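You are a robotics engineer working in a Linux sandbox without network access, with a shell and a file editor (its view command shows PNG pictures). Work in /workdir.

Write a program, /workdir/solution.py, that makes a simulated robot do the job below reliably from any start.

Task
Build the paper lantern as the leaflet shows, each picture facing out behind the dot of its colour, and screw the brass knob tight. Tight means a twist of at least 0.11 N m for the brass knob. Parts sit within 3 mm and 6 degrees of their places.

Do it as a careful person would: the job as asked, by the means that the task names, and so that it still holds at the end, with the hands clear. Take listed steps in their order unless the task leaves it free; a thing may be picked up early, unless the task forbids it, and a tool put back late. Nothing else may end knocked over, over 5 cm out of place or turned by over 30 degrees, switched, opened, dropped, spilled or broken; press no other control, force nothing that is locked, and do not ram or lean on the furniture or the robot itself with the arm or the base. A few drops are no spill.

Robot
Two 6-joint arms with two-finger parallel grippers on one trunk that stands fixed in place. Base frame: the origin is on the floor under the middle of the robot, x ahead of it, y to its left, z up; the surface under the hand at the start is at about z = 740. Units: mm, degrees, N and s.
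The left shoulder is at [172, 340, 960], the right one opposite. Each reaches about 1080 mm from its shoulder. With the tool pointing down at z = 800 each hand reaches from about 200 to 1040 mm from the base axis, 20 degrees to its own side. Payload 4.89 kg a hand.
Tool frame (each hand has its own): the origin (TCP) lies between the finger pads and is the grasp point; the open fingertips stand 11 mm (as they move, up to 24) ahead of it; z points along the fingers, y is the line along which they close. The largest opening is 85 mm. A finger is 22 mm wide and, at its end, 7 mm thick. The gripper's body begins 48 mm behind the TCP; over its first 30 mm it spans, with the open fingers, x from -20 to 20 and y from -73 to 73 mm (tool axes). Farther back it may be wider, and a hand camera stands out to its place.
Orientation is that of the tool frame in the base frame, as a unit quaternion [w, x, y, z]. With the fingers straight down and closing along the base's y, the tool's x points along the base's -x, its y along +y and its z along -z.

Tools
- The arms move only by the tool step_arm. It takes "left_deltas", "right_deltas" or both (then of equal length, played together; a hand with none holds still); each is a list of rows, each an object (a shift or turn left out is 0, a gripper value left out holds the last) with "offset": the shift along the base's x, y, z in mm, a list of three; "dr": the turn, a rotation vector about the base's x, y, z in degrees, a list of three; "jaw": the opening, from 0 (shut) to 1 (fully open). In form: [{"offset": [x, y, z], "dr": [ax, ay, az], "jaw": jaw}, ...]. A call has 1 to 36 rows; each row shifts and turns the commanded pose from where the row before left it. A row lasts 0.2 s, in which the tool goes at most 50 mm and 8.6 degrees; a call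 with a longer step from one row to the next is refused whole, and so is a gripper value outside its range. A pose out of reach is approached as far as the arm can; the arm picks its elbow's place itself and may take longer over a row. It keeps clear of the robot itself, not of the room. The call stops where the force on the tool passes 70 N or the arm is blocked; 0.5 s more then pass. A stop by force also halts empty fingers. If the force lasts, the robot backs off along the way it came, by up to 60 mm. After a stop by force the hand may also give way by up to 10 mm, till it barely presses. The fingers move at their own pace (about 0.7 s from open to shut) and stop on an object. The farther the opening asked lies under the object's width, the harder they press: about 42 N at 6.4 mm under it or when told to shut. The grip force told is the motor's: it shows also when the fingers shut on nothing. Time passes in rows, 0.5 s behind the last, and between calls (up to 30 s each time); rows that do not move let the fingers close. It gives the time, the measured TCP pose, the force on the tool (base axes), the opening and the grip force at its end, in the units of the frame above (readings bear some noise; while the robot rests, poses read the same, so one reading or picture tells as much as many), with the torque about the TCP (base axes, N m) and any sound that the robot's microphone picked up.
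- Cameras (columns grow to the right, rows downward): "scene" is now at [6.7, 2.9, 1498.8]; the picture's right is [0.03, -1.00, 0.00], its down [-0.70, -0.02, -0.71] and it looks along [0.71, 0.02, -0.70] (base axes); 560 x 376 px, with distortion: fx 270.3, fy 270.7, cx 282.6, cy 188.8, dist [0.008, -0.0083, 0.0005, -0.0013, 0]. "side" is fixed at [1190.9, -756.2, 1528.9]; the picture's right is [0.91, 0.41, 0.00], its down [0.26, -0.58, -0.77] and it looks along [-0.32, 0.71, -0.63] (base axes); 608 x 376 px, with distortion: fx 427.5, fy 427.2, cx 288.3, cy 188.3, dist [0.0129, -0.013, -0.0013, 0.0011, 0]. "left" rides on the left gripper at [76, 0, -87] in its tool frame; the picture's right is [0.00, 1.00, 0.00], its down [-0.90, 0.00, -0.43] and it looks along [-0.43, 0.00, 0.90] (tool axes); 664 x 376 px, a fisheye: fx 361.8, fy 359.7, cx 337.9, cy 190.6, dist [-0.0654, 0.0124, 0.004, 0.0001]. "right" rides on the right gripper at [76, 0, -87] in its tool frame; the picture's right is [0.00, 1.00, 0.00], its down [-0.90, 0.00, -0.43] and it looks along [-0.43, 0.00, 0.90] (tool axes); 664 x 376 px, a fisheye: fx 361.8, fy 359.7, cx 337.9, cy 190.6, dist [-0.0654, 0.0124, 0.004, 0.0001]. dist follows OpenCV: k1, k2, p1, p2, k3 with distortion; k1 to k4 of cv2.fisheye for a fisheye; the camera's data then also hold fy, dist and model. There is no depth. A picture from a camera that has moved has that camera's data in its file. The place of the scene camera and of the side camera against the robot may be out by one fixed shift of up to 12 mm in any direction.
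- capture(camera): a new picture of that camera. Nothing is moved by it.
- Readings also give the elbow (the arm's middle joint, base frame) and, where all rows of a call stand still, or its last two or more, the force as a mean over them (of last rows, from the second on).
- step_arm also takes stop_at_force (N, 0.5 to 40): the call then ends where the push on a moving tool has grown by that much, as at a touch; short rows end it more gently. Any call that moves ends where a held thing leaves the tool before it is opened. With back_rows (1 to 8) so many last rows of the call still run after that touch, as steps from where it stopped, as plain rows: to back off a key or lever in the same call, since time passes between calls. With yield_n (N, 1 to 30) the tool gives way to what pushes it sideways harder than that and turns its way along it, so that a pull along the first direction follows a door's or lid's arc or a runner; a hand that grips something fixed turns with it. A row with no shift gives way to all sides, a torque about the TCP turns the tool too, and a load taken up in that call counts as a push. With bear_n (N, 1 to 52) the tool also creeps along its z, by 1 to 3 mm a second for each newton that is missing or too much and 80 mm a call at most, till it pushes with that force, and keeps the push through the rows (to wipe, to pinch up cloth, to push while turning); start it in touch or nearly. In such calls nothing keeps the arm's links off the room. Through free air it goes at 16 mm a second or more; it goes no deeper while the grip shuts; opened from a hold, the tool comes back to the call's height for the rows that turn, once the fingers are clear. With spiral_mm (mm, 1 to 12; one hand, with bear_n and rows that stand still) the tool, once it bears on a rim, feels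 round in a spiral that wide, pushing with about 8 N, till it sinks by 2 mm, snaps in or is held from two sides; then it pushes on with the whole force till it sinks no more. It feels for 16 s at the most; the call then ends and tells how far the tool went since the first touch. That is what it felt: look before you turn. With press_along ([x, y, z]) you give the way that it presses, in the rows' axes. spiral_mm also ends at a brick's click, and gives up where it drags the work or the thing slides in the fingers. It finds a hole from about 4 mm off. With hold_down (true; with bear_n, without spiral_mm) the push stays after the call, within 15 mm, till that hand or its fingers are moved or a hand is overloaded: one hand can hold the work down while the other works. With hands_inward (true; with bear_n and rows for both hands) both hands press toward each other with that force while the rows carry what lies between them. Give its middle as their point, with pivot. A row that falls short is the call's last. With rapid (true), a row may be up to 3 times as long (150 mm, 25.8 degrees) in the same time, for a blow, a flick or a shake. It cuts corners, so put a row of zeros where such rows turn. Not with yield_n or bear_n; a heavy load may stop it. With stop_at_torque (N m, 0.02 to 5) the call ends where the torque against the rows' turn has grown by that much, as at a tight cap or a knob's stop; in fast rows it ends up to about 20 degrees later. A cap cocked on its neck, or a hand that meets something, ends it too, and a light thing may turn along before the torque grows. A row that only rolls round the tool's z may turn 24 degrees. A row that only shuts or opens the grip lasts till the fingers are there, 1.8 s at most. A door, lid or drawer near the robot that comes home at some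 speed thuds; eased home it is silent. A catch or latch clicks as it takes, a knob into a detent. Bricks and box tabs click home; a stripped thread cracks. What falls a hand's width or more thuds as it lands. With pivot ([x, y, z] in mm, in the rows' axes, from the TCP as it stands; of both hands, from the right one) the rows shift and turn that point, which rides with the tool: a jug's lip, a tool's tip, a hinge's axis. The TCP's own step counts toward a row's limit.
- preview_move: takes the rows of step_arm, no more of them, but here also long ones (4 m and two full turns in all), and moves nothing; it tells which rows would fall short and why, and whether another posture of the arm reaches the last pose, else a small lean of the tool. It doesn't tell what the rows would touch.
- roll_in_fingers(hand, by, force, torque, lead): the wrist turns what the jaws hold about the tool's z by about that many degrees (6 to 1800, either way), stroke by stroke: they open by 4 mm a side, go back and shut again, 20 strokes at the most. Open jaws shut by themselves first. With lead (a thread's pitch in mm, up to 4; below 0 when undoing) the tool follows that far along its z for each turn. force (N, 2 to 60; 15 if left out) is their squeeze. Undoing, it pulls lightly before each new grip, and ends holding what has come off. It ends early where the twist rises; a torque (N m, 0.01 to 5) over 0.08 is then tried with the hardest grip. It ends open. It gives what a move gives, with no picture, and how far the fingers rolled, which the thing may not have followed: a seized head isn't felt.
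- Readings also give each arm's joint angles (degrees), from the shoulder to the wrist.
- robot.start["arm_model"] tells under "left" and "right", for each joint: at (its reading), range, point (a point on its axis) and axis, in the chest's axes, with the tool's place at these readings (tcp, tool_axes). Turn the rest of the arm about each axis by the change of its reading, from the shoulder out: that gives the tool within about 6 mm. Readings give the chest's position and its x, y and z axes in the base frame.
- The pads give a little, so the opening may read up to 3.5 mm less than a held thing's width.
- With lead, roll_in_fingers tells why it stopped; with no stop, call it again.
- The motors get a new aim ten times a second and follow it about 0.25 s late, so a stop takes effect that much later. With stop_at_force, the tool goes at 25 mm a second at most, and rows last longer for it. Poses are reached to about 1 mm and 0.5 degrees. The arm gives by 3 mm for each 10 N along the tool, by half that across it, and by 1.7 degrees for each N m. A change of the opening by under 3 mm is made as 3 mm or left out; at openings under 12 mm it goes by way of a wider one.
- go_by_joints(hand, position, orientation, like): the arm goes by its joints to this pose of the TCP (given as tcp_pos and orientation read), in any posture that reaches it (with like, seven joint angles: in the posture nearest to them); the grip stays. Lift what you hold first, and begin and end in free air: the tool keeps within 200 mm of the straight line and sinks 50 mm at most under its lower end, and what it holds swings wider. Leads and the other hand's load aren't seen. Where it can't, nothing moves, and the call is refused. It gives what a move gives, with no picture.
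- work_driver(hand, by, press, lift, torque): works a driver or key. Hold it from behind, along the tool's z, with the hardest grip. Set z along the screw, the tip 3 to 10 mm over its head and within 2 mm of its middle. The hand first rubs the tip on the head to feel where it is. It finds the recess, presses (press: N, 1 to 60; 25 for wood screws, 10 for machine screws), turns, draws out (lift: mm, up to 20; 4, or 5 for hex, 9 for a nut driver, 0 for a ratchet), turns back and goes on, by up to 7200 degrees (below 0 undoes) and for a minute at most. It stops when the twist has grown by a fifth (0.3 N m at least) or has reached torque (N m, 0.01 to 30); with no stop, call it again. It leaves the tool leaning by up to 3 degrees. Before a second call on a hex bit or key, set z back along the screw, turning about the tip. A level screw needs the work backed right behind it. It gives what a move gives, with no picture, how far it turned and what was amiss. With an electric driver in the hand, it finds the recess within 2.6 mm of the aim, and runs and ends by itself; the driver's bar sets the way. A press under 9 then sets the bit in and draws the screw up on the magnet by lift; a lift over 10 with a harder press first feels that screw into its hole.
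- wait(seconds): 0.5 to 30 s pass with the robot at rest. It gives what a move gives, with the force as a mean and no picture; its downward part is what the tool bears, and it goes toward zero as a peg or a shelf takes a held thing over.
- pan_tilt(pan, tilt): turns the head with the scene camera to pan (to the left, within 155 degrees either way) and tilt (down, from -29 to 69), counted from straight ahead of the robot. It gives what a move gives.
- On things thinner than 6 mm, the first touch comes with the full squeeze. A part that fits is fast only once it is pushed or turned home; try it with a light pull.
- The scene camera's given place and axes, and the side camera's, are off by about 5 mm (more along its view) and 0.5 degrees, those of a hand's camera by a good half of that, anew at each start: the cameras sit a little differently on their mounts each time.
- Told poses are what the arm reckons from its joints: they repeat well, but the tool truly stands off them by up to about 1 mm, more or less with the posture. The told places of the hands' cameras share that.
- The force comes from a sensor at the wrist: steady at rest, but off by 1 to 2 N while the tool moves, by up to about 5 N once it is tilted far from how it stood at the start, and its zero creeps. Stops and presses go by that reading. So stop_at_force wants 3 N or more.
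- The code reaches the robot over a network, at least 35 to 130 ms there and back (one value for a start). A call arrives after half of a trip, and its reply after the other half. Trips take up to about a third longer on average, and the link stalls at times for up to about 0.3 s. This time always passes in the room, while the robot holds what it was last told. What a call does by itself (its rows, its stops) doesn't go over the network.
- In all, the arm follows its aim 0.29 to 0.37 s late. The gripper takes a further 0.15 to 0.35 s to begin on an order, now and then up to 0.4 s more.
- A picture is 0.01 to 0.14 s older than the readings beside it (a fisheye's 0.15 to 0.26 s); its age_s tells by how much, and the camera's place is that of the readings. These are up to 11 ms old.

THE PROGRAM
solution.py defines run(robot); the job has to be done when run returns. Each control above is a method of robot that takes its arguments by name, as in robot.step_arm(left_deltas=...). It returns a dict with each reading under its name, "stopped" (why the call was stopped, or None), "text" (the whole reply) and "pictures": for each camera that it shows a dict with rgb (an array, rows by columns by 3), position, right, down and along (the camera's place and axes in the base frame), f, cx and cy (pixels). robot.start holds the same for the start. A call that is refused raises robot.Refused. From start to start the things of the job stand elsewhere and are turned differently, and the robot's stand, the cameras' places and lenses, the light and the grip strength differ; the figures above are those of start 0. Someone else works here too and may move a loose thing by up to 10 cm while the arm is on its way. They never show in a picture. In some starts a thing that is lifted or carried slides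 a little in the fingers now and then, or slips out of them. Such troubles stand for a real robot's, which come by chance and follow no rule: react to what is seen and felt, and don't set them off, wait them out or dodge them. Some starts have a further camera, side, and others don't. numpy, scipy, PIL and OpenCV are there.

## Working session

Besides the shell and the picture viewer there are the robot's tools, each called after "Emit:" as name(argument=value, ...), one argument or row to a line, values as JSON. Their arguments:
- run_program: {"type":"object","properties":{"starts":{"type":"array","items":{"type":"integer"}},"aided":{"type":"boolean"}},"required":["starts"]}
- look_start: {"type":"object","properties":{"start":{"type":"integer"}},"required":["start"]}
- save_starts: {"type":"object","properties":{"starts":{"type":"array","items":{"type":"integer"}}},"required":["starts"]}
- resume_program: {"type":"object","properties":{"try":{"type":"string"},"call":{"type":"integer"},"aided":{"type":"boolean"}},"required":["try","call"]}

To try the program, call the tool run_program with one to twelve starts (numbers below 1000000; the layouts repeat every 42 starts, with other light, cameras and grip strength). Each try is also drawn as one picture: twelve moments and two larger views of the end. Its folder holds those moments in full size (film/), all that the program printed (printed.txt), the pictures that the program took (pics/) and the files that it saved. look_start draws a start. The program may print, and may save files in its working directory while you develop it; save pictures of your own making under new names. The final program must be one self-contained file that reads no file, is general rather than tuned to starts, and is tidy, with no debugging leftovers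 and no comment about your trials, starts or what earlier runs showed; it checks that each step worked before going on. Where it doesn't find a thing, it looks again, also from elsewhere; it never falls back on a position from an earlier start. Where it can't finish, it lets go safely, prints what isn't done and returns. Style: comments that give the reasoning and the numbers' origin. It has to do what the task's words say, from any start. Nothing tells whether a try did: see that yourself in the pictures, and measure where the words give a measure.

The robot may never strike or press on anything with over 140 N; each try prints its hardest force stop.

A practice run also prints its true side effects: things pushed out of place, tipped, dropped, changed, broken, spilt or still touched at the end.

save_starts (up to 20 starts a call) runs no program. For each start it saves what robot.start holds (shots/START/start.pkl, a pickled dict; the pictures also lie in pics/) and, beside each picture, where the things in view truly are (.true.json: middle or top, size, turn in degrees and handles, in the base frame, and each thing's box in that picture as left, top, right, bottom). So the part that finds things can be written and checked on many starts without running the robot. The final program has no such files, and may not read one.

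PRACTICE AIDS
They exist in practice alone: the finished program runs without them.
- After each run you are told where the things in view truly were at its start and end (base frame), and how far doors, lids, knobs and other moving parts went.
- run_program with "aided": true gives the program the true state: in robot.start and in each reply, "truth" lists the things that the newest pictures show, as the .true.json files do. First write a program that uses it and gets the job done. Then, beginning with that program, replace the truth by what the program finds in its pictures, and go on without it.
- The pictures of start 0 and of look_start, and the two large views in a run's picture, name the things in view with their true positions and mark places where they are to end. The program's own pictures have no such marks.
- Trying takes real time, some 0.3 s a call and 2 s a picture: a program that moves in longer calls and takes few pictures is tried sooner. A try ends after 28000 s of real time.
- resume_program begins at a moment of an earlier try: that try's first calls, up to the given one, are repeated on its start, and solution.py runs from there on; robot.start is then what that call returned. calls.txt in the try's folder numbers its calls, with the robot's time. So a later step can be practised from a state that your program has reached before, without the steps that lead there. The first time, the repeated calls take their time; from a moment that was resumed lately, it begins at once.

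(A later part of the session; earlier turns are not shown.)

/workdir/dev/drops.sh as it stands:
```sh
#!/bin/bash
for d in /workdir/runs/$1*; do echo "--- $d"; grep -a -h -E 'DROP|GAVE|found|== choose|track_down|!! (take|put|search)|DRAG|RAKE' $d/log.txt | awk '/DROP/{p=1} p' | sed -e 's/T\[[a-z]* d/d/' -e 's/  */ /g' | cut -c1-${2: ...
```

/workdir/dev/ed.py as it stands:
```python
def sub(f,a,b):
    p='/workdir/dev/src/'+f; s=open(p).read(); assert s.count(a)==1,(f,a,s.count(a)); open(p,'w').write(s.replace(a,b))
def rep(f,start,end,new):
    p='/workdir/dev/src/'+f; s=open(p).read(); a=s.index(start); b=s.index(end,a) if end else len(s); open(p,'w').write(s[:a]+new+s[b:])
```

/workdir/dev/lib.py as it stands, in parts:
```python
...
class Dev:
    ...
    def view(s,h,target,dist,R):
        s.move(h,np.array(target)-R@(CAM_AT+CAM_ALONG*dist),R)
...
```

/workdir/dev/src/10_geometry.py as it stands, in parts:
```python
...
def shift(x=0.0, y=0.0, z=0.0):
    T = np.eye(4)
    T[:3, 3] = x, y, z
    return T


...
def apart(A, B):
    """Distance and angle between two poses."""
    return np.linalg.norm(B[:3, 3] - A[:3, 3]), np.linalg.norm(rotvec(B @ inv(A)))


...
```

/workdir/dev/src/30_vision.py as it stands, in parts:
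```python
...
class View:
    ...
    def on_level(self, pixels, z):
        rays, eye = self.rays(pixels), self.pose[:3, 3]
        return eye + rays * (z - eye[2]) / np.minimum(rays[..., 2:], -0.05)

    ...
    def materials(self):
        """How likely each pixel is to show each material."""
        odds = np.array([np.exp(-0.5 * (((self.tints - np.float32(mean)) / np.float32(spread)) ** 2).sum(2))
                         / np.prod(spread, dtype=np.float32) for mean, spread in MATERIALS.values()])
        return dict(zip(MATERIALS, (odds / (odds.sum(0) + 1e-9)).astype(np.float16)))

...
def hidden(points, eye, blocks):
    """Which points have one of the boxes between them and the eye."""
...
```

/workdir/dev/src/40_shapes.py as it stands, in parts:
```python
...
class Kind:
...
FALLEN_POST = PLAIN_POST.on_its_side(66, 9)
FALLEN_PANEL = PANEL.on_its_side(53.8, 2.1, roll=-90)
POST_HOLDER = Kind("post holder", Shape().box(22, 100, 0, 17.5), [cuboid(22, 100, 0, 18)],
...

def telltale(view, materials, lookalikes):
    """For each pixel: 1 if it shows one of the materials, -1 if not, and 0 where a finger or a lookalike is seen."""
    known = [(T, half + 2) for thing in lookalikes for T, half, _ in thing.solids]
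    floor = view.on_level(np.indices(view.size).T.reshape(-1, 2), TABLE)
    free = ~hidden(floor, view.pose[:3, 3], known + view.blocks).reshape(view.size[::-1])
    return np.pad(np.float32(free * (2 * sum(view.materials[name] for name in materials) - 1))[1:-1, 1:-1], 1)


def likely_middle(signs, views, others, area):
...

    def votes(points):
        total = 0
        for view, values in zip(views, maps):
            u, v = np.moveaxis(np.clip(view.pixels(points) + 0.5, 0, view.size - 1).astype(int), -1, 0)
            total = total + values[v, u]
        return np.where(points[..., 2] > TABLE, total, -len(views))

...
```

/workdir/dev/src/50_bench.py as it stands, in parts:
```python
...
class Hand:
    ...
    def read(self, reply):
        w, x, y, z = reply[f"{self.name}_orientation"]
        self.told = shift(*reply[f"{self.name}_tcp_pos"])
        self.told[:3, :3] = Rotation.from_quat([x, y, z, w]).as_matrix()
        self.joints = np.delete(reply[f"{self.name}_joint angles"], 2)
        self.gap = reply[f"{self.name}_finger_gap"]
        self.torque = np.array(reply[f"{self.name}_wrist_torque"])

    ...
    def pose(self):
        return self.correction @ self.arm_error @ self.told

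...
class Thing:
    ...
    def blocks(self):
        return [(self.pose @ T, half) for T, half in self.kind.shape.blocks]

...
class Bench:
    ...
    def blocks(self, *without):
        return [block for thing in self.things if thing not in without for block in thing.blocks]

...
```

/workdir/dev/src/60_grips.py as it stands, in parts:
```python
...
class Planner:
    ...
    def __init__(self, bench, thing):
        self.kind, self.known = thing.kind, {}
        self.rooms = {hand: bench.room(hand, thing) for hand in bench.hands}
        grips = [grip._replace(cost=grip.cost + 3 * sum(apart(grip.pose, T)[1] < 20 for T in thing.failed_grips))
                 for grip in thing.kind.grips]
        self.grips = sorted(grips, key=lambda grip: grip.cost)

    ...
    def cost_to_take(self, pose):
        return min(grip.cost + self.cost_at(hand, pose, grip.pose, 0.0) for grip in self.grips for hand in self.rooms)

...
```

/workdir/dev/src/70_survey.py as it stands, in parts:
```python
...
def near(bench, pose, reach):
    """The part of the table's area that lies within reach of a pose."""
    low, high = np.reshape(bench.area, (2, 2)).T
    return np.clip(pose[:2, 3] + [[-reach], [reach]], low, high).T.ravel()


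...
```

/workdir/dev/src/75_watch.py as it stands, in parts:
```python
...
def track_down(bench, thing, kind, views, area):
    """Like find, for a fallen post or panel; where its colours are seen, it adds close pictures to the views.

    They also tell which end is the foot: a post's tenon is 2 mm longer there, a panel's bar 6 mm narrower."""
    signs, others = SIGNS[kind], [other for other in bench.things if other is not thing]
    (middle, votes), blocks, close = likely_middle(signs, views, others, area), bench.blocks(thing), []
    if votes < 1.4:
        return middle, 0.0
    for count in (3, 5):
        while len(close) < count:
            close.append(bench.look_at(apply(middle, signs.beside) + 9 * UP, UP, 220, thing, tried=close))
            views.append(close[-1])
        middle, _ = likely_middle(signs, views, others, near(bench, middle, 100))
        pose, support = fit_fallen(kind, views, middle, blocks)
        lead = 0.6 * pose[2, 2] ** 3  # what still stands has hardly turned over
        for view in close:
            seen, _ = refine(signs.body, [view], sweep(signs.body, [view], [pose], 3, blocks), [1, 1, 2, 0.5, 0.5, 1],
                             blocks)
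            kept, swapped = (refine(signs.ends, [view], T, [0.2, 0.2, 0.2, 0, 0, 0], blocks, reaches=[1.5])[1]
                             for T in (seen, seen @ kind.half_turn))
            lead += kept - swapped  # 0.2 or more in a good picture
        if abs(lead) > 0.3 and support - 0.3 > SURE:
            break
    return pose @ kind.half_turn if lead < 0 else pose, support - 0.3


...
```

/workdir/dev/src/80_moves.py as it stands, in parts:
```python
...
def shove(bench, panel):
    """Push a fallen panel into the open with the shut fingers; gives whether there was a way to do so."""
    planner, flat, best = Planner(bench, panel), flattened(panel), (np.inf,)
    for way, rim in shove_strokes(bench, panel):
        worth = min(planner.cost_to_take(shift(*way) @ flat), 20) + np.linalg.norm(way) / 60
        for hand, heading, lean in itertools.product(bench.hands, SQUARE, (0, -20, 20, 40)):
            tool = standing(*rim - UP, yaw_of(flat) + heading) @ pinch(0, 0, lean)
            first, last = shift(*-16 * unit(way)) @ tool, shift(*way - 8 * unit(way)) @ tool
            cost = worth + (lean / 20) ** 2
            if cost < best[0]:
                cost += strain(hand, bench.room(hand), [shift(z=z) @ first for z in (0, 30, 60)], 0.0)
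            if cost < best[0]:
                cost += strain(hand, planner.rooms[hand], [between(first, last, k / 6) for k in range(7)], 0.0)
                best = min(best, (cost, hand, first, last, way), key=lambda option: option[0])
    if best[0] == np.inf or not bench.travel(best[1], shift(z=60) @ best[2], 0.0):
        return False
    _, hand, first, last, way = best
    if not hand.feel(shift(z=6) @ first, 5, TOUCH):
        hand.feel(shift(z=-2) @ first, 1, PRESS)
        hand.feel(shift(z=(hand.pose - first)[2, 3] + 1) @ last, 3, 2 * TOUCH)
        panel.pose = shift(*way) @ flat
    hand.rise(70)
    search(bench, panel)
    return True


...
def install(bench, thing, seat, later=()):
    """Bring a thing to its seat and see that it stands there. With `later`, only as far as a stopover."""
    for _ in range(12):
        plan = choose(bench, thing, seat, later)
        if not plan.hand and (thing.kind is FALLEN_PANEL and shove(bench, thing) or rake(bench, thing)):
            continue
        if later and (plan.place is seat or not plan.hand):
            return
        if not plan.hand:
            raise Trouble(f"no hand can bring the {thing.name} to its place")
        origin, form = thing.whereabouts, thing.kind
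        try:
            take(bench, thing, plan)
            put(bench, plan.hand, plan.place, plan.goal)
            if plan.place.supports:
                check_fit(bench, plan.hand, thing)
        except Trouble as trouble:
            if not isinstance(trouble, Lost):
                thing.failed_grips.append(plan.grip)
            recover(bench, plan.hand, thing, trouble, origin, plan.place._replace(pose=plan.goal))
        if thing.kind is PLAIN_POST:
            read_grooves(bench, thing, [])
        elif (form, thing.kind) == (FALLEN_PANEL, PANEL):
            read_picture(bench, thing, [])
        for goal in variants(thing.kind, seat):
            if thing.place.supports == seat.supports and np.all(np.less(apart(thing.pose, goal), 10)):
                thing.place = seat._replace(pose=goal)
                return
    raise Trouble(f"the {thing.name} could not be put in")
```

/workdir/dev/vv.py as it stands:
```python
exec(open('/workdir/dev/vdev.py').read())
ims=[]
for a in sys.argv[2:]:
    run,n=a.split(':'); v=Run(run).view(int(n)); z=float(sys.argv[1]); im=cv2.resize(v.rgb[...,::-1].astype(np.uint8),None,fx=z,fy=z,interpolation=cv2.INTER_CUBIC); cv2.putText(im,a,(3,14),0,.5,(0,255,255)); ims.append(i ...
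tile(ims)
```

Emit:
run_program(
  starts=[1184,1186,1188,1189,1191,1185],
  aided=true,
)

```text
start 1184: the program ran to its end; ended at 1013 s after 458 calls; force stops 0; side effects: none; picture: runs/039_start1184/film.png
truly, at the start (base frame, mm): battery candle middle [985.0, 260.0, 765.0], turned -165.0 degrees; frosted glass chimney middle [501.0, 265.0, 773.0], turned 68.0 degrees; grooved post middle [812.0, 339.0, 812.0], turned 71.0 degrees; grooved post middle [765.0, 355.0, 812.0], turned -19.0 degrees; grooved post middle [718.0, 372.0, 812.0], turned -109.0 degrees; grooved post middle [671.0, 388.0, 812.0], turned -19.0 degrees; yellow ginkgo panel middle [745.0, -416.0, 800.0], turned 90.0 degrees; red maple panel middle [657.0, -450.0, 800.0], turned 81.0 degrees; green bamboo panel middle [745.0, -524.0, 800.0], turned 90.0 degrees; purple violet panel middle [673.0, -343.0, 800.0], turned 81.0 degrees; top frame middle [938.0, -364.0, 745.0], turned -172.0 degrees; lantern lid middle [786.0, 200.0, 757.0], turned 26.0 degrees; brass knob middle [774.0, 104.0, 751.0], turned -175.0 degrees; panel holder middle [665.0, -396.0, 754.0], turned 81.0 degrees; leaflet middle [496.0, -42.0, 873.0], turned 103.0 degrees; panel holder middle [745.0, -470.0, 754.0], turned 90.0 degrees
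truly, at the end (base frame, mm): battery candle middle [799.0, -100.0, 783.0], turned 175.0 degrees; frosted glass chimney middle [800.0, -100.0, 791.0], turned 88.0 degrees; grooved post middle [848.0, -148.0, 812.0], turned 90.0 degrees; grooved post middle [752.0, -148.0, 812.0], turned 0.0 degrees; grooved post middle [752.0, -52.0, 812.0], turned -90.0 degrees; grooved post middle [848.0, -52.0, 812.0], turned 179.0 degrees; yellow ginkgo panel middle [848.0, -101.0, 812.0], turned 90.0 degrees; red maple panel middle [799.0, -52.0, 812.0], turned 180.0 degrees; green bamboo panel middle [752.0, -101.0, 812.0], turned -90.0 degrees; purple violet panel middle [800.0, -148.0, 812.0], turned 0.0 degrees; top frame middle [937.0, -359.0, 745.0], turned -173.0 degrees; lantern lid middle [786.0, 200.0, 757.0], turned 26.0 degrees; brass knob middle [774.0, 104.0, 751.0], turned -175.0 degrees
Trying again: the post has left the fingers.
Trying again: the green panel has left the fingers.
Trying again: the purple panel has left the fingers.
Trying again: the purple panel has left the fingers.
Trying again: the red panel has left the fingers.
Trying again: the yellow panel has left the fingers.
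The lantern is built and its knob is tight.
calls 458 clock 1013 real 934 cpu 101

start 1186: the program ran to its end; ended at 757 s after 336 calls; force stops 0; side effects: none; picture: runs/039_start1186/film.png
truly, at the start (base frame, mm): battery candle middle [746.0, -130.0, 765.0], turned -69.0 degrees; frosted glass chimney middle [626.0, -234.0, 773.0], turned 86.0 degrees; grooved post middle [669.0, -475.0, 812.0], turned -70.0 degrees; grooved post middle [716.0, -458.0, 812.0], turned -160.0 degrees; grooved post middle [763.0, -442.0, 812.0], turned 110.0 degrees; grooved post middle [810.0, -425.0, 812.0], turned -160.0 degrees; yellow ginkgo panel middle [627.0, 370.0, 800.0], turned -69.0 degrees; red maple panel middle [806.0, 370.0, 800.0], turned -92.0 degrees; green bamboo panel middle [589.0, 471.0, 800.0], turned -69.0 degrees; purple violet panel middle [802.0, 262.0, 800.0], turned -92.0 degrees; top frame middle [496.0, 177.0, 745.0], turned -117.0 degrees; lantern lid middle [454.0, 11.0, 757.0], turned -23.0 degrees; brass knob middle [756.0, 38.0, 751.0], turned 112.0 degrees; panel holder middle [804.0, 316.0, 754.0], turned -92.0 degrees; panel holder middle [608.0, 420.0, 754.0], turned -69.0 degrees; post holder middle [739.0, -450.0, 749.0], turned -70.0 degrees
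truly, at the end (base frame, mm): battery candle middle [650.0, 0.0, 784.0], turned -65.0 degrees; frosted glass chimney middle [650.0, 1.0, 791.0], turned 110.0 degrees; grooved post middle [602.0, 48.0, 812.0], turned -90.0 degrees; grooved post middle [602.0, -48.0, 812.0], turned 0.0 degrees; grooved post middle [698.0, -48.0, 812.0], turned 90.0 degrees; grooved post middle [698.0, 49.0, 812.0], turned -180.0 degrees; yellow ginkgo panel middle [627.0, 370.0, 800.0], turned -69.0 degrees; red maple panel middle [806.0, 370.0, 800.0], turned -92.0 degrees; green bamboo panel middle [706.0, 455.0, 742.0], turned 13.0 degrees; purple violet panel middle [802.0, 262.0, 800.0], turned -92.0 degrees; top frame middle [496.0, 177.0, 745.0], turned -117.0 degrees; lantern lid middle [454.0, 11.0, 757.0], turned -23.0 degrees; brass knob middle [756.0, 38.0, 751.0], turned 112.0 degrees
Trying again: the post has left the fingers.
Trying again: the green panel has left the fingers.
Trying again: the green panel has left the fingers.
GAVE UP green panel the green panel is nowhere to be seen
Stopped: the green panel is nowhere to be seen. Not done: green panel, purple panel, red panel, yellow panel, frame, lid, knob, tightening the knob, the last check.
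calls 336 clock 757 real 701 cpu 110

start 1188: the program ran to its end; ended at 653 s after 282 calls; force stops 0; side effects: none; picture: runs/039_start1188/film.png
truly, at the start (base frame, mm): battery candle middle [669.0, 198.0, 765.0], turned 26.0 degrees; frosted glass chimney middle [1014.0, 144.0, 773.0], turned -89.0 degrees; grooved post middle [928.0, 393.0, 812.0], turned 115.0 degrees; grooved post middle [883.0, 371.0, 812.0], turned 25.0 degrees; grooved post middle [838.0, 350.0, 812.0], turned -65.0 degrees; grooved post middle [793.0, 328.0, 812.0], turned 25.0 degrees; yellow ginkgo panel middle [955.0, -391.0, 800.0], turned 66.0 degrees; red maple panel middle [674.0, -420.0, 800.0], turned 83.0 degrees; green bamboo panel middle [912.0, -490.0, 800.0], turned 66.0 degrees; purple violet panel middle [688.0, -313.0, 800.0], turned 83.0 degrees; top frame middle [1052.0, -129.0, 745.0], turned 165.0 degrees; lantern lid middle [539.0, 273.0, 757.0], turned 19.0 degrees; brass knob middle [653.0, -43.0, 751.0], turned -90.0 degrees; panel holder middle [681.0, -367.0, 754.0], turned 83.0 degrees; leaflet middle [510.0, -121.0, 873.0], turned 87.0 degrees; post holder middle [861.0, 360.0, 749.0], turned 115.0 degrees
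truly, at the end (base frame, mm): battery candle middle [849.0, -51.0, 784.0], turned 7.0 degrees; frosted glass chimney middle [851.0, -51.0, 791.0], turned -88.0 degrees; grooved post middle [898.0, -98.0, 812.0], turned 90.0 degrees; grooved post middle [802.0, -98.0, 812.0], turned 0.0 degrees; grooved post middle [802.0, -2.0, 812.0], turned -89.0 degrees; grooved post middle [898.0, -2.0, 812.0], turned 180.0 degrees; yellow ginkgo panel middle [956.0, -391.0, 800.0], turned 66.0 degrees; red maple panel middle [674.0, -420.0, 800.0], turned 83.0 degrees; green bamboo panel middle [806.0, -56.0, 799.0], turned 37.0 degrees; purple violet panel middle [688.0, -313.0, 800.0], turned 83.0 degrees; top frame middle [1052.0, -129.0, 745.0], turned 165.0 degrees; lantern lid middle [539.0, 273.0, 757.0], turned 19.0 degrees; brass knob middle [653.0, -43.0, 751.0], turned -90.0 degrees
Trying again: the green panel has left the fingers.
GAVE UP green panel the green panel is nowhere to be seen
Stopped: the green panel is nowhere to be seen. Not done: green panel, purple panel, red panel, yellow panel, frame, lid, knob, tightening the knob, the last check.
calls 282 clock 653 real 642 cpu 119

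start 1189: the program ran to its end; ended at 1018 s after 345 calls; force stops 0; side effects: none; picture: runs/039_start1189/film.png
truly, at the start (base frame, mm): battery candle middle [670.0, 164.0, 765.0], turned -68.0 degrees; frosted glass chimney middle [926.0, 440.0, 773.0], turned 92.0 degrees; grooved post middle [795.0, 419.0, 812.0], turned 92.0 degrees; grooved post middle [745.0, 416.0, 812.0], turned 2.0 degrees; grooved post middle [695.0, 414.0, 812.0], turned -88.0 degrees; grooved post middle [645.0, 412.0, 812.0], turned 2.0 degrees; yellow ginkgo panel middle [815.0, -370.0, 800.0], turned 124.0 degrees; red maple panel middle [602.0, -350.0, 800.0], turned 95.0 degrees; green bamboo panel middle [876.0, -459.0, 800.0], turned 124.0 degrees; purple violet panel middle [593.0, -243.0, 800.0], turned 95.0 degrees; top frame middle [952.0, -196.0, 745.0], turned -63.0 degrees; lantern lid middle [832.0, 242.0, 757.0], turned 60.0 degrees; brass knob middle [967.0, 180.0, 751.0], turned -11.0 degrees; panel holder middle [597.0, -297.0, 754.0], turned 95.0 degrees; panel holder middle [846.0, -415.0, 754.0], turned 124.0 degrees; post holder middle [720.0, 415.0, 749.0], turned 92.0 degrees
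truly, at the end (base frame, mm): battery candle middle [849.0, 0.0, 784.0], turned -88.0 degrees; frosted glass chimney middle [850.0, 0.0, 791.0], turned 31.0 degrees; grooved post middle [898.0, -48.0, 812.0], turned 90.0 degrees; grooved post middle [802.0, 48.0, 812.0], turned -90.0 degrees; grooved post middle [898.0, 48.0, 812.0], turned 180.0 degrees; grooved post middle [802.0, -48.0, 812.0], turned 0.0 degrees; yellow ginkgo panel middle [815.0, -370.0, 800.0], turned 124.0 degrees; red maple panel middle [602.0, -350.0, 800.0], turned 95.0 degrees; green bamboo panel middle [948.0, 600.0, 742.0], turned 11.0 degrees; purple violet panel middle [593.0, -243.0, 800.0], turned 95.0 degrees; top frame middle [952.0, -196.0, 745.0], turned -63.0 degrees; lantern lid middle [832.0, 242.0, 757.0], turned 60.0 degrees; brass knob middle [967.0, 180.0, 751.0], turned -11.0 degrees
Trying again: the green panel has left the fingers.
GAVE UP green panel no hand can bring the green panel to its place
Stopped: no hand can bring the green panel to its place. Not done: green panel, purple panel, red panel, yellow panel, frame, lid, knob, tightening the knob, the last check.
calls 345 clock 1018 real 1089 cpu 348

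start 1191: the program ran to its end; ended at 1197 s after 552 calls; force stops 0; side effects: none; picture: runs/039_start1191/film.png
truly, at the start (base frame, mm): battery candle middle [861.0, 205.0, 765.0], turned 100.0 degrees; frosted glass chimney middle [776.0, 178.0, 773.0], turned 173.0 degrees; grooved post middle [787.0, 411.0, 812.0], turned 95.0 degrees; grooved post middle [737.0, 407.0, 812.0], turned 5.0 degrees; grooved post middle [687.0, 403.0, 812.0], turned -85.0 degrees; grooved post middle [637.0, 399.0, 812.0], turned 5.0 degrees; yellow ginkgo panel middle [739.0, -344.0, 800.0], turned 90.0 degrees; red maple panel middle [646.0, -464.0, 800.0], turned 88.0 degrees; green bamboo panel middle [739.0, -452.0, 800.0], turned 90.0 degrees; purple violet panel middle [648.0, -356.0, 800.0], turned 88.0 degrees; top frame middle [916.0, -228.0, 745.0], turned -45.0 degrees; lantern lid middle [653.0, 142.0, 757.0], turned -163.0 degrees; brass knob middle [747.0, 108.0, 751.0], turned -146.0 degrees; leaflet middle [475.0, -172.0, 873.0], turned 96.0 degrees; panel holder middle [647.0, -410.0, 754.0], turned 88.0 degrees; panel holder middle [739.0, -398.0, 754.0], turned 90.0 degrees
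truly, at the end (base frame, mm): battery candle middle [799.0, -50.0, 784.0], turned 80.0 degrees; frosted glass chimney middle [800.0, -50.0, 791.0], turned 153.0 degrees; grooved post middle [848.0, -98.0, 812.0], turned 90.0 degrees; grooved post middle [752.0, -2.0, 812.0], turned -90.0 degrees; grooved post middle [848.0, -2.0, 812.0], turned 180.0 degrees; grooved post middle [752.0, -98.0, 812.0], turned 1.0 degrees; yellow ginkgo panel middle [848.0, -50.0, 812.0], turned 90.0 degrees; red maple panel middle [799.0, -2.0, 812.0], turned -180.0 degrees; green bamboo panel middle [752.0, -50.0, 812.0], turned -89.0 degrees; purple violet panel middle [800.0, -98.0, 812.0], turned 0.0 degrees; top frame middle [916.0, -228.0, 745.0], turned -45.0 degrees; lantern lid middle [653.0, 142.0, 757.0], turned -163.0 degrees; brass knob middle [747.0, 108.0, 751.0], turned -146.0 degrees; leaflet middle [467.0, -168.0, 873.0], turned 97.0 degrees
Trying again: the green panel has left the fingers.
Trying again: the purple panel has left the fingers.
Trying again: the purple panel does not go in.
Trying again: the red panel has left the fingers.
Trying again: the yellow panel has left the fingers.
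The lantern is built and its knob is tight.
calls 552 clock 1197 real 1154 cpu 159

start 1185: the program ran to its end; ended at 2036 s after 759 calls; force stops 0; side effects: none; picture: runs/039_start1185/film.png
truly, at the start (base frame, mm): battery candle middle [915.0, 1.0, 765.0], turned 62.0 degrees; frosted glass chimney middle [501.0, 214.0, 773.0], turned 130.0 degrees; grooved post middle [913.0, 374.0, 812.0], turned 89.0 degrees; grooved post middle [863.0, 375.0, 812.0], turned -1.0 degrees; grooved post middle [813.0, 376.0, 812.0], turned -91.0 degrees; grooved post middle [763.0, 377.0, 812.0], turned -1.0 degrees; yellow ginkgo panel middle [703.0, -376.0, 800.0], turned 87.0 degrees; red maple panel middle [628.0, -377.0, 800.0], turned 89.0 degrees; green bamboo panel middle [698.0, -484.0, 800.0], turned 87.0 degrees; purple violet panel middle [630.0, -269.0, 800.0], turned 89.0 degrees; top frame middle [836.0, -309.0, 745.0], turned 30.0 degrees; lantern lid middle [745.0, 100.0, 757.0], turned -85.0 degrees; brass knob middle [640.0, -57.0, 751.0], turned -148.0 degrees; panel holder middle [701.0, -430.0, 754.0], turned 87.0 degrees; panel holder middle [629.0, -323.0, 754.0], turned 89.0 degrees; leaflet middle [478.0, -176.0, 873.0], turned 90.0 degrees
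truly, at the end (base frame, mm): battery candle middle [800.0, -100.0, 783.0], turned 63.0 degrees; frosted glass chimney middle [800.0, -101.0, 791.0], turned 132.0 degrees; grooved post middle [848.0, -148.0, 812.0], turned 91.0 degrees; grooved post middle [752.0, -52.0, 812.0], turned -90.0 degrees; grooved post middle [848.0, -52.0, 812.0], turned 180.0 degrees; grooved post middle [752.0, -148.0, 812.0], turned 0.0 degrees; yellow ginkgo panel middle [699.0, -483.0, 800.0], turned -93.0 degrees; red maple panel middle [799.0, -52.0, 812.0], turned 180.0 degrees; green bamboo panel middle [752.0, -99.0, 812.0], turned -90.0 degrees; purple violet panel middle [800.0, -148.0, 812.0], turned 0.0 degrees; top frame middle [833.0, -310.0, 745.0], turned 30.0 degrees; lantern lid middle [744.0, 102.0, 758.0], turned -84.0 degrees; brass knob middle [641.0, -57.0, 751.0], turned -147.0 degrees; leaflet middle [480.0, -176.0, 873.0], turned 90.0 degrees
Trying again: the chimney is not where it was.
Trying again: the green panel has left the fingers.
Trying again: there is no free way for the green panel.
Trying again: there is no free way for the green panel.
Trying again: there is no free way for the green panel.
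Trying again: the purple panel has left the fingers.
Trying again: the purple panel has left the fingers.
Trying again: the red panel has left the fingers.
Trying again: the yellow panel has left the fingers.
Trying again: the yellow panel has left the fingers.
Trying again: there is no free way for the yellow panel.
Trying again: there is no free way for the yellow panel.
Trying again: there is no free way for the yellow panel.
Trying again: there is no free way for the yellow panel.
Trying again: there is no free way for the yellow panel.
GAVE UP yellow panel the yellow panel could not be put in
Stopped: the yellow panel could not be put in. Not done: yellow panel, frame, lid, knob, tightening the knob, the last check.
calls 759 clock 2036 real 1914 cpu 479
```

```bash
cd /workdir/dev; ./drops.sh 039 140 | grep -v 'SEAT' | sed 's/ panel//; s/== //; s/yaw.*tilt/tilt/; s/FALLEN_PANEL/FP/; s/Trouble//' | cut -c1-100
```

```text
--- /workdir/runs/039_start1184
DROP green row 12
 track_down 7 views score 0.53 6.1s d[-1.2 -0.3 -0.5] tilt 90/89.8]
 found PANEL [ 688.4 -596.6 781.3] d[-1.2 -0.3 -0.5] tilt 90/89.8]
DROP purple row 10
 track_down 2 views score 0.00 0.7s d[42.4 89.5 -5.3] tilt 90/138.1]
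 track_down 8 views score 0.58 8.4s d[ 0.2 -1.2 -0.1] tilt 90/89.7]
 found FP [ 464.4 -279.8 742.1] d[ 0.3 -1.2 -1.9] tilt 90/90.0]
choose purple [ 464.4 -279.8 742.1] right lean 60 cost 3.7 [ 672.4 -344. 746. ] 0.4s
DROP red row 1
 track_down 7 views score 0.53 7.3s d[-0.4 -0.6 0.1] tilt 16/16.1]
 found PANEL [ 656.8 -443.9 757.4] d[-0.4 -0.6 0.1] tilt 16/16.1]
DROP yellow row 6
 track_down 5 views score 0.63 3.4s d[ 0.2 -0.6 0.5] tilt 89/89.1]
 found FP [ 817.4 -280.4 747.6] d[ 0.2 -0.6 0.5] tilt 89/89.1]
choose yellow [ 817.4 -280.4 747.6] right lean 75 cost 4.4 [ 396.2 -425. 742.1] 13.0s
choose yellow [ 396.2 -425. 742.1] right lean 55 cost 3.0 [ 656.5 -449.4 746. ] 0.5s
--- /workdir/runs/039_start1185
DROP green row 29
 track_down 5 views score 0.59 4.3s d[ 0.4 -0.1 -0.2] tilt 99/98.7]
 found FP [763.1 83.2 758. ] d[ 0.4 -0.1 -0.2] tilt 99/98.7]
choose green [763.1 83.2 758. ] left lean -60 cost 3.1 [628.8 275. 742.1] 16.9s
choose green [628.8 275. 742.1] right lean 35 cost 8.1 [ 698.5 -483.7 746. ] 6.7s
choose green [628.8 275. 742.1] right lean 35 cost 11.1 [ 698.5 -483.7 746. ] 12.0s
choose green [628.8 275. 742.1] right lean 35 cost 14.1 [ 698.5 -483.7 746. ] 14.0s
choose green [628.8 275. 742.1] right lean 35 cost 17.1 [ 698.5 -483.7 746. ] 16.3s
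DROP purple row 12
 track_down 5 views score 0.63 4.2s d[-0.9 -0.4 -1.2] tilt 90/90.0]
 found FP [ 767.4 -208.8 750.8] d[-0.9 -0.4 -1.2] tilt 90/90.0]
choose purple [ 767.4 -208.8 750.8] left lean 65 cost 6.0 [537. 313. 742.1] 19.2s
 track_down 5 views score 0.58 6.0s d[-0.8 0.2 -0.1] tilt 90/89.9]
 found FP [ 767.4 -214.5 742.1] d[-0.8 0.2 0.1] tilt 90/90.0]
choose purple [ 767.4 -214.5 742.1] left lean 70 cost 5.5 [562. 188. 742.1] 20.6s
choose purple [562. 188. 742.1] right lean 40 cost 7.8 [ 699. -484. 746.] 9.5s
DROP red row 10
 track_down 5 views score 0.54 6.7s d[-0.8 0.7 -0.6] tilt 77/77.2]
 found FP [ 661.3 -154.8 741.5] d[-0.8 0.7 -0.6] tilt 77/77.2]
choose red [ 661.3 -154.8 741.5] left lean -80 cost 3.3 [575. 328.8 742.1] 19.6s
choose red [575. 328.8 742.1] right lean 60 cost 3.9 [ 698.4 -482.7 746. ] 0.8s
DROP yellow row 6
 track_down 5 views score 0.63 4.7s d[ 0.1 0.4 -0.4] tilt 90/89.7]
 found FP [ 807.8 -221.8 750.3] d[ 0.1 0.4 -0.4] tilt 90/89.7]
choose yellow [ 807.8 -221.8 750.3] None 19.1s
 track_down 5 views score 0.62 4.5s d[-0.3 -0.7 -0.5] tilt 90/89.6]
 found FP [ 868.9 -209.1 742.1] d[-0.3 -0.6 0.1] tilt 90/90.0]
DRAGGED yellow [ 868.9 -209.1 742.1] d[-0.3 -0.6 0.1] tilt 90/90.0]
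choose yellow [ 868.9 -209.1 742.1] right lean 85 cost 5.9 [546.2 150. 742.1] 19.2s
 track_down 5 views score 0.52 4.8s d[-0.1 -1. -0.8] tilt 93/92.5]
 found FP [ 933.5 -327.4 750.5] d[-0.1 -1. -0.8] tilt 93/92.5]
choose yellow [ 933.5 -327.4 750.5] None 23.5s
 track_down 5 views score 0.63 5.5s d[ 0.2 0.3 -0.6] tilt 90/90.0]
 found FP [ 936.3 -298.1 742.1] d[0.2 0.3 0.1] tilt 90/90.0]
DRAGGED yellow [ 936.3 -298.1 742.1] d[0.2 0.3 0.1] tilt 90/90.0]
choose yellow [ 936.3 -298.1 742.1] right lean -65 cost 8.5 [488. 287. 742.1] 31.4s
choose yellow [488. 287. 742.1] right lean 60 cost 3.7 [ 697.9 -483.4 746. ] 1.0s
choose yellow [488. 287. 742.1] right lean 60 cost 6.7 [ 697.9 -483.4 746. ] 4.1s
choose yellow [488. 287. 742.1] right lean 60 cost 9.7 [ 697.9 -483.4 746. ] 11.5s
choose yellow [488. 287. 742.1] right lean 60 cost 12.7 [ 697.9 -483.4 746. ] 15.2s
choose yellow [488. 287. 742.1] right lean 60 cost 15.7 [ 697.9 -483.4 746. ] 19.8s
choose yellow [488. 287. 742.1] left lean -65 cost 3.6 [603.8 400. 742.1] 22.2s
choose yellow [603.8 400. 742.1] right lean 35 cost 7.0 [ 697.9 -483.4 746. ] 3.5s
GAVE UP yellow the yellow panel could not be put in d[ 0.8 -0.3 -0.3] tilt 2/1.5]
--- /workdir/runs/039_start1186
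DROP green row 8
 track_down 5 views score 0.55 4.1s d[0.1 0.6 0.1] tilt 85/85.3]
 found FP [560.4 327.2 743.7] d[0.1 0.6 0.1] tilt 85/85.3]
choose green [560.4 327.2 743.7] left lean 55 cost 2.6 [588.9 471.3 746. ] 0.4s
 track_down 7 views score -0.16 5.9s d[-174.5 189.6 130.3] tilt 90/83.2]
 track_down 13 views score -0.25 6.4s d[-432.3 182.8 37.5] tilt 90/91.2]
 track_down 19 views score -0.24 8.8s d[-448.1 183.7 39.4] tilt 90/93.3]
 track_down 32 views score -0.24 16.8s d[-426.5 140.8 41.1] tilt 90/89.6]
 track_down 45 views score -0.24 22.8s d[-451.3 163.9 38.4] tilt 90/92.1]
 !! search  the green is nowhere to be seen
GAVE UP green the green panel is nowhere to be seen d[-163.4 53.4 0.1] tilt 90/90.0]
--- /workdir/runs/039_start1188
DROP green row 26
 track_down 7 views score 0.03 7.1s d[-11.8 -7.8 -14.8] tilt 90/93.2]
 track_down 13 views score 0.03 9.7s d[ -6. -4.2 -19.3] tilt 90/91.7]
 track_down 19 views score 0.04 14.5s d[ -3.3 -2.6 -15.7] tilt 90/90.6]
 track_down 32 views score 0.02 22.4s d[ -5.5 -4. -18.7] tilt 90/91.5]
 track_down 45 views score 0.04 28.9s d[ -2.9 -2.3 -16.7] tilt 90/90.6]
 !! search  the green is nowhere to be seen
GAVE UP green the green panel is nowhere to be seen d[-18.6 1. -5.2] tilt 90/0.0]
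--- /workdir/runs/039_start1189
DROP green row 29
 track_down 2 views score 0.00 0.8s d[ -62.8 -570.7 13.7] tilt 90/107.0]
 track_down 3 views score 0.00 0.8s d[ -94.4 -525.8 83. ] tilt 90/31.5]
 track_down 4 views score 0.00 0.9s d[ 53.4 -663.4 81.5] tilt 90/131.8]
 track_down 15 views score 0.54 8.4s d[0.7 0. 0.3] tilt 90/89.5]
 found FP [845.1 460.3 742.1] d[0.7 0. 0.1] tilt 90/90.0]
choose green [845.1 460.3 742.1] None 16.5s
 track_down 5 views score 0.57 3.3s d[ 0.1 -0.6 0.6] tilt 90/89.6]
 found FP [843.4 487.9 742.1] d[ 0.1 -0.6 0.1] tilt 90/90.0]
DRAGGED green [843.4 487.9 742.1] d[ 0.1 -0.6 0.1] tilt 90/90.0]
choose green [843.4 487.9 742.1] None 16.1s
 track_down 5 views score 0.45 3.0s d[ 0.5 -0.5 0.4] tilt 90/90.4]
 found FP [843. 511.7 742.1] d[ 0.5 -0.5 0.1] tilt 90/90.0]
DRAGGED green [843. 511.7 742.1] d[ 0.5 -0.5 0.1] tilt 90/90.0]
choose green [843. 511.7 742.1] None 15.6s
 track_down 5 views score 0.48 3.0s d[ 0.4 -0.4 -0.5] tilt 90/88.7]
 found FP [872.3 511.8 742.1] d[ 0.4 -0.4 0.1] tilt 90/90.0]
DRAGGED green [872.3 511.8 742.1] d[ 0.4 -0.4 0.1] tilt 90/90.0]
choose green [872.3 511.8 742.1] None 15.8s
 track_down 5 views score 0.59 3.6s d[-0. -0.3 -0. ] tilt 90/89.4]
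 found FP [901.6 514. 742.1] d[-0. -0.3 0.1] tilt 90/90.0]
DRAGGED green [901.6 514. 742.1] d[-0. -0.3 0.1] tilt 90/90.0]
choose green [901.6 514. 742.1] None 16.2s
 track_down 5 views score 0.53 3.7s d[ 0.2 -0.8 -0.2] tilt 90/88.8]
 found FP [931.9 516.7 742.1] d[ 0.2 -0.7 0.1] tilt 90/90.0]
DRAGGED green [931.9 516.7 742.1] d[ 0.2 -0.7 0.1] tilt 90/90.0]
choose green [931.9 516.7 742.1] None 16.7s
 track_down 7 views score 0.52 6.3s d[-0.2 -0.5 -0.1] tilt 90/89.0]
 found FP [929.5 535.9 742.1] d[-0.2 -0.5 0.1] tilt 90/90.0]
DRAGGED green [929.5 535.9 742.1] d[-0.2 -0.5 0.1] tilt 90/90.0]
choose green [929.5 535.9 742.1] None 18.0s
 track_down 7 views score 0.13 7.7s d[ 1. -6.1 1.9] tilt 90/80.8]
 track_down 11 views score 0.54 5.1s d[ 0.1 -0.7 -0.4] tilt 90/89.1]
 found FP [958.7 546.6 742.1] d[ 0.1 -0.6 0.1] tilt 90/90.0]
DRAGGED green [958.7 546.6 742.1] d[ 0.1 -0.6 0.1] tilt 90/90.0]
choose green [958.7 546.6 742.1] None 20.4s
RAKE green [958.7 546.6 742.1]
GAVE UP green no hand can bring the green panel to its place d[ 0.1 -0.6 0.1] tilt 90/90.0]
--- /workdir/runs/039_start1191
DROP green row 36
 track_down 2 views score 0.00 0.7s d[ 20.8 -277.9 45. ] tilt 90/90.4]
 track_down 6 views score 0.59 4.8s d[0.3 0.7 0.3] tilt 90/89.0]
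 found FP [654.3 222.6 742.1] d[0.3 0.7 0.1] tilt 90/90.0]
choose green [654.3 222.6 742.1] left lean 65 cost 3.7 [396.2 150. 742.1] 16.7s
choose green [396.2 150. 742.1] right lean 35 cost 10.7 [ 739.3 -451.8 746. ] 11.4s
DROP purple row 15
 track_down 5 views score 0.58 4.2s d[ 0.6 0.7 -0.9] tilt 90/89.6]
 found FP [ 685.3 -221.3 742.1] d[0.6 0.7 0.1] tilt 90/90.0]
choose purple [ 685.3 -221.3 742.1] right lean -65 cost 3.7 [412. 313. 742.1] 17.3s
choose purple [412. 313. 742.1] right lean 35 cost 9.9 [ 740.5 -452.2 746. ] 10.6s
choose purple [412. 313. 742.1] right lean 35 cost 12.9 [ 740.5 -452.2 746. ] 14.2s
DROP red row 0
DROP yellow row 0
 track_down 7 views score 0.57 10.8s d[ 0.4 0.7 -0.5] tilt 66/66.2]
 found PANEL [ 739.2 -369.5 782.8] d[ 0.4 0.7 -0.5] tilt 66/66.2]
```

```bash
cd /workdir/dev; grep -a -A32 'lean 55 cost 2.6' ../runs/039_start1186/log.txt | grep -v 'tip err' | tail -22 | cut -c1-170;  grep -a -B3 'track_down 13' ../runs/039_start1186/log.txt | cut -c1-100; grep -a -B3 'track_down 7' ../runs/039_start1188/log.txt | cut -c1-100
```

```text
#226 t=476  left_deltas=13 rows -> [567.4, 273.6, 760.5] F[-1.0, -0.7, -0.5] T[0.1, -0.09, -0.05] gap 85.1/0.0  
#227 t=477  left_deltas=1 rows -> [567.4, 273.5, 760.8] F[-1.8, -0.6, 3.1] T[0.12, -0.12, -0.06] gap 84.8/18.1  
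#228 t=481  left_deltas=14 rows stop_at_force=20 -> [569.5, 273.4, 822.0] F[-0.2, -0.9, -0.4] T[0.15, 0.0, 0.02] gap 84.8/18.9  
#229 t=488  left_deltas=33 rows -> [551.0, 480.8, 1129.4] F[-0.2, 0.1, -0.1] T[0.01, -0.06, -0.01] gap 80.0/0.1 stopped in row 18 (left hand): the held thing left the too
#230 t=489  left_deltas=1 rows -> [551.1, 480.6, 1129.5] F[-0.8, 0.3, 0.1] T[-0.03, -0.1, -0.02] gap 85.1/0.0  
#231 t=490  left_deltas=4 rows -> [551.0, 480.7, 1148.8] F[-0.9, 0.2, -0.6] T[0.02, -0.18, -0.02] gap 85.1/0.0  
#232 t=498  left_deltas=33 rows -> [684.8, 474.3, 891.1] F[0.1, -0.3, -0.9] T[-0.02, 0.12, -0.04] gap 85.1/0.1  
#233 capture left
   lantern (0.0 0.0 0.0|0.0 0.0 -0.0) sup 0.00
   follow green panel False moved (0.0 0.0 0.0|0.0 0.0 -0.0) off (0.0 0.0 0.0|0.0 0.0 -0.0) sup 0.08 0.10 T[green d[-117.1   16.3   57.8] yaw 13.0/-69 tilt 90/0.0]
#234 t=501  left_deltas=5 rows -> [709.1, 473.8, 962.8] F[-0.5, 0.6, -1.0] T[-0.1, 0.01, 0.01] gap 85.1/0.1  
#235 capture left
   lantern (-0.2 -0.0 0.2|0.0 -0.0 0.0) sup 0.87
   follow green panel False moved (0.0 0.0 0.0|0.0 0.0 -0.0) off (0.0 0.0 0.0|0.0 0.0 -0.0) sup 0.07 0.06 T[green d[-117.1   16.3   57.8] yaw 13.0/-69 tilt 90/0.0]
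#236 t=504  left_deltas=6 rows -> [737.5, 419.8, 925.8] F[-0.1, 0.0, -0.1] T[-0.03, 0.04, -0.01] gap 85.1/0.0  
#237 capture left
   lantern (0.0 0.0 0.0|0.0 0.0 -0.0) sup 0.00
   follow green panel False moved (0.0 0.0 0.0|0.0 0.0 -0.0) off (0.0 0.0 0.0|0.0 0.0 -0.0) sup 0.11 0.11 T[green d[-117.1   16.3   57.8] yaw 13.0/-69 tilt 90/0.0]
== SEARCH green panel [488.8 508.4 742.1]
#238 t=508  left_deltas=11 rows -> [568.5, 479.5, 949.5] F[0.9, 0.0, -0.3] T[-0.01, 0.13, -0.02] gap 85.1/0.1  
#239 capture left
#240 t=511  left_deltas=8 rows -> [461.8, 517.9, 964.4] F[0.3, 0.7, -0.3] T[-0.1, -0.02, -0.08] gap 85.1/0.0  
#265 t=575  left_deltas=12 rows -> [360.1, 592.4, 881.4] F[-0.1, -0.7, -0.3] T[0.13, 0.0, 0.0] gap 8
#266 capture left
   middle [273.2 638.1 780.1] votes 9.07 1.8s
   track_down 13 views score -0.25 6.4s T[green d[-432.3  182.8   37.5] yaw 13.0/-179 tilt 90/91.2]
#198 t=416  right_deltas=14 rows -> [792.2, -18.0, 902.3] F[-0.1, -0.4, 0.4] T[0.06, 0.0, 0.0] gap 8
#199 capture right
   middle [795.4 -62.3 783.3] votes 4.62 1.3s
   track_down 7 views score 0.03 7.1s T[green d[-11.8  -7.8 -14.8] yaw 37.0/-15 tilt 90/93.2]
```

```bash
cd /workdir/dev; ./py vv.py 0.8 039_start1186:241 039_start1186:266 039_start1188:199 036_start1182:413
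```

```text
(no output)
```

View /tmp/m.png

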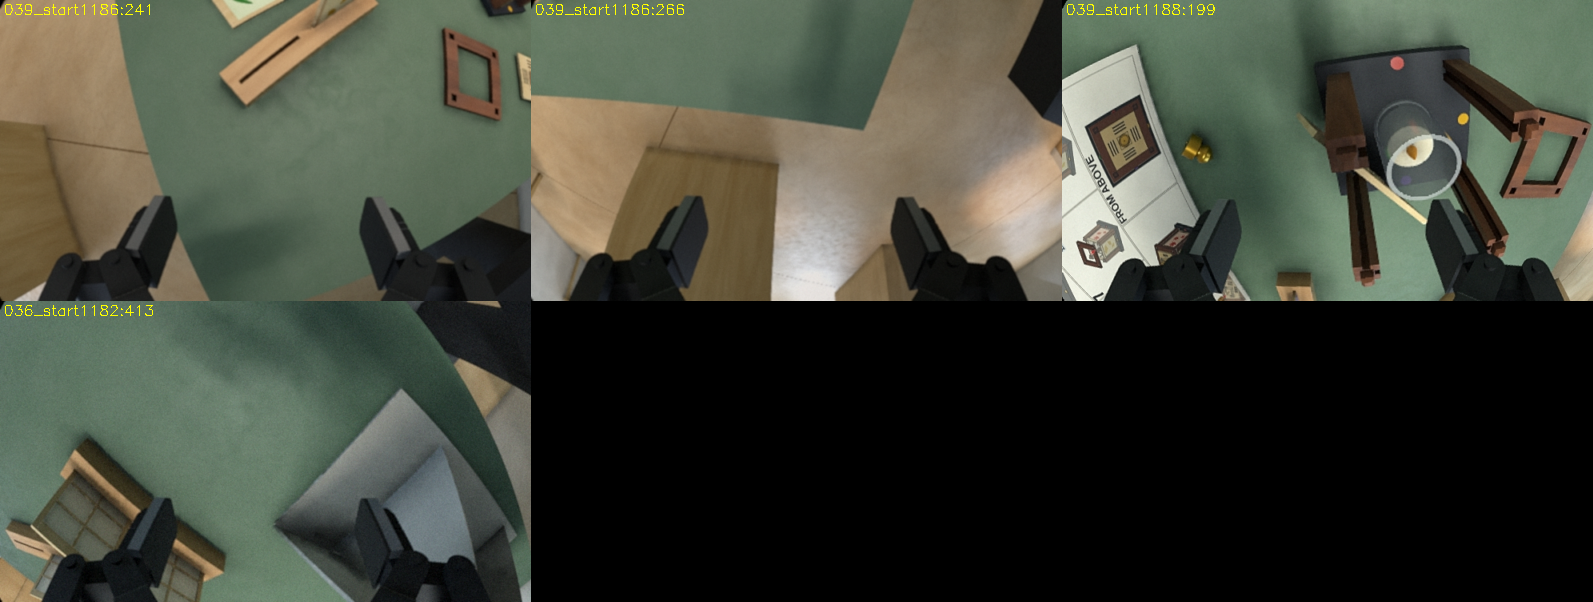

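```bash
cd /workdir/dev; ./py - <<'P'
from ed import *
rep('40_shapes.py','def telltale(','    def votes(','''def telltale(view, materials, lookalikes, table):
    """For each pixel: 1 if it shows one of the materials, -1 if not, and 0 on a finger, a lookalike or the floor."""
    known = [(T, half + 2) for thing in lookalikes for T, half, _ in thing.solids]
    points = view.on_level(np.indices(view.size).T.reshape(-1, 2), TABLE)
    free = (~hidden(points, view.pose[:3, 3], known + view.blocks)
            & np.all((points[:, :2] + 20 > table[::2]) & (points[:, :2] - 20 < table[1::2]), 1))
    values = free.reshape(view.size[::-1]) * (2 * sum(view.materials[name] for name in materials) - 1)
    return np.pad(np.float32(values)[1:-1, 1:-1], 1)


def likely_middle(signs, views, others, area, table):
    """The pose of the middle at which the pictures best agree on a thing's colours; each of them gives about a vote."""
    lookalikes = [thing for thing in others if thing.kind.upright in signs.lookalikes]
    maps, rng = [telltale(view, signs.materials, lookalikes, table) for view in views], np.random.default_rng(0)

''')
sub('75_watch.py','''    (middle, votes), blocks, close = likely_middle(signs, views, others, area), bench.blocks(thing), []
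''','''    (middle, votes), blocks, close = likely_middle(signs, views, others, area, bench.area), bench.blocks(thing), []
''')
sub('75_watch.py',"near(bench, middle, 100))","near(bench, middle, 100), bench.area)")
sub('60_grips.py',"grip.cost + 3 * sum(apart","grip.cost + 6 * sum(apart")
sub('80_moves.py',"    for _ in range(12):\n        plan = choose","    for _ in range(15):\n        plan = choose")
sub('80_moves.py','''        worth = min(planner.cost_to_take(shift(*way) @ flat), 20) + np.linalg.norm(way) / 60
''','''        # Where it could not be taken either, it should at least get nearer to the table's middle.
        worth = min(planner.cost_to_take(shift(*way) @ flat) + np.linalg.norm(way) / 60,
                    20 + apart(shift(*way) @ flat, shift(650, 0, TABLE))[0] / 20)
''')
P
./mk.sh; cp ../solution.py solution_040.py; rm -rf src_040; cp -r src src_040; ./py -c "
import ast,builtins
s=open('/workdir/solution.py').read(); t=ast.parse(s)
names={n.id for n in ast.walk(t) if isinstance(n,ast.Name) and isinstance(n.ctx,ast.Load)}|{n.attr for n in ast.walk(t) if isinstance(n,ast.Attribute)}
defs={n.name for n in ast.walk(t) if isinstance(n,(ast.FunctionDef,ast.ClassDef))}|{n.id for n in ast.walk(t) if isinstance(n,ast.Name) and isinstance(n.ctx,ast.Store)}|{a.arg for a in ast.walk(t) if isinstance(a,ast.arg)}
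print('unused',defs-names); print('undefined',{n.id for n in ast.walk(t) if isinstance(n,ast.Name)}-defs-set(dir(builtins)))"
```

```text
2187 lines 111320 chars; over 120: 0
unused {'__init__', '_', 'run'}
undefined {'functools', 'Rotation', 'optimize', 'further', 'np', 'cv2', 'contextlib', 'itertools', 'collections'}
```

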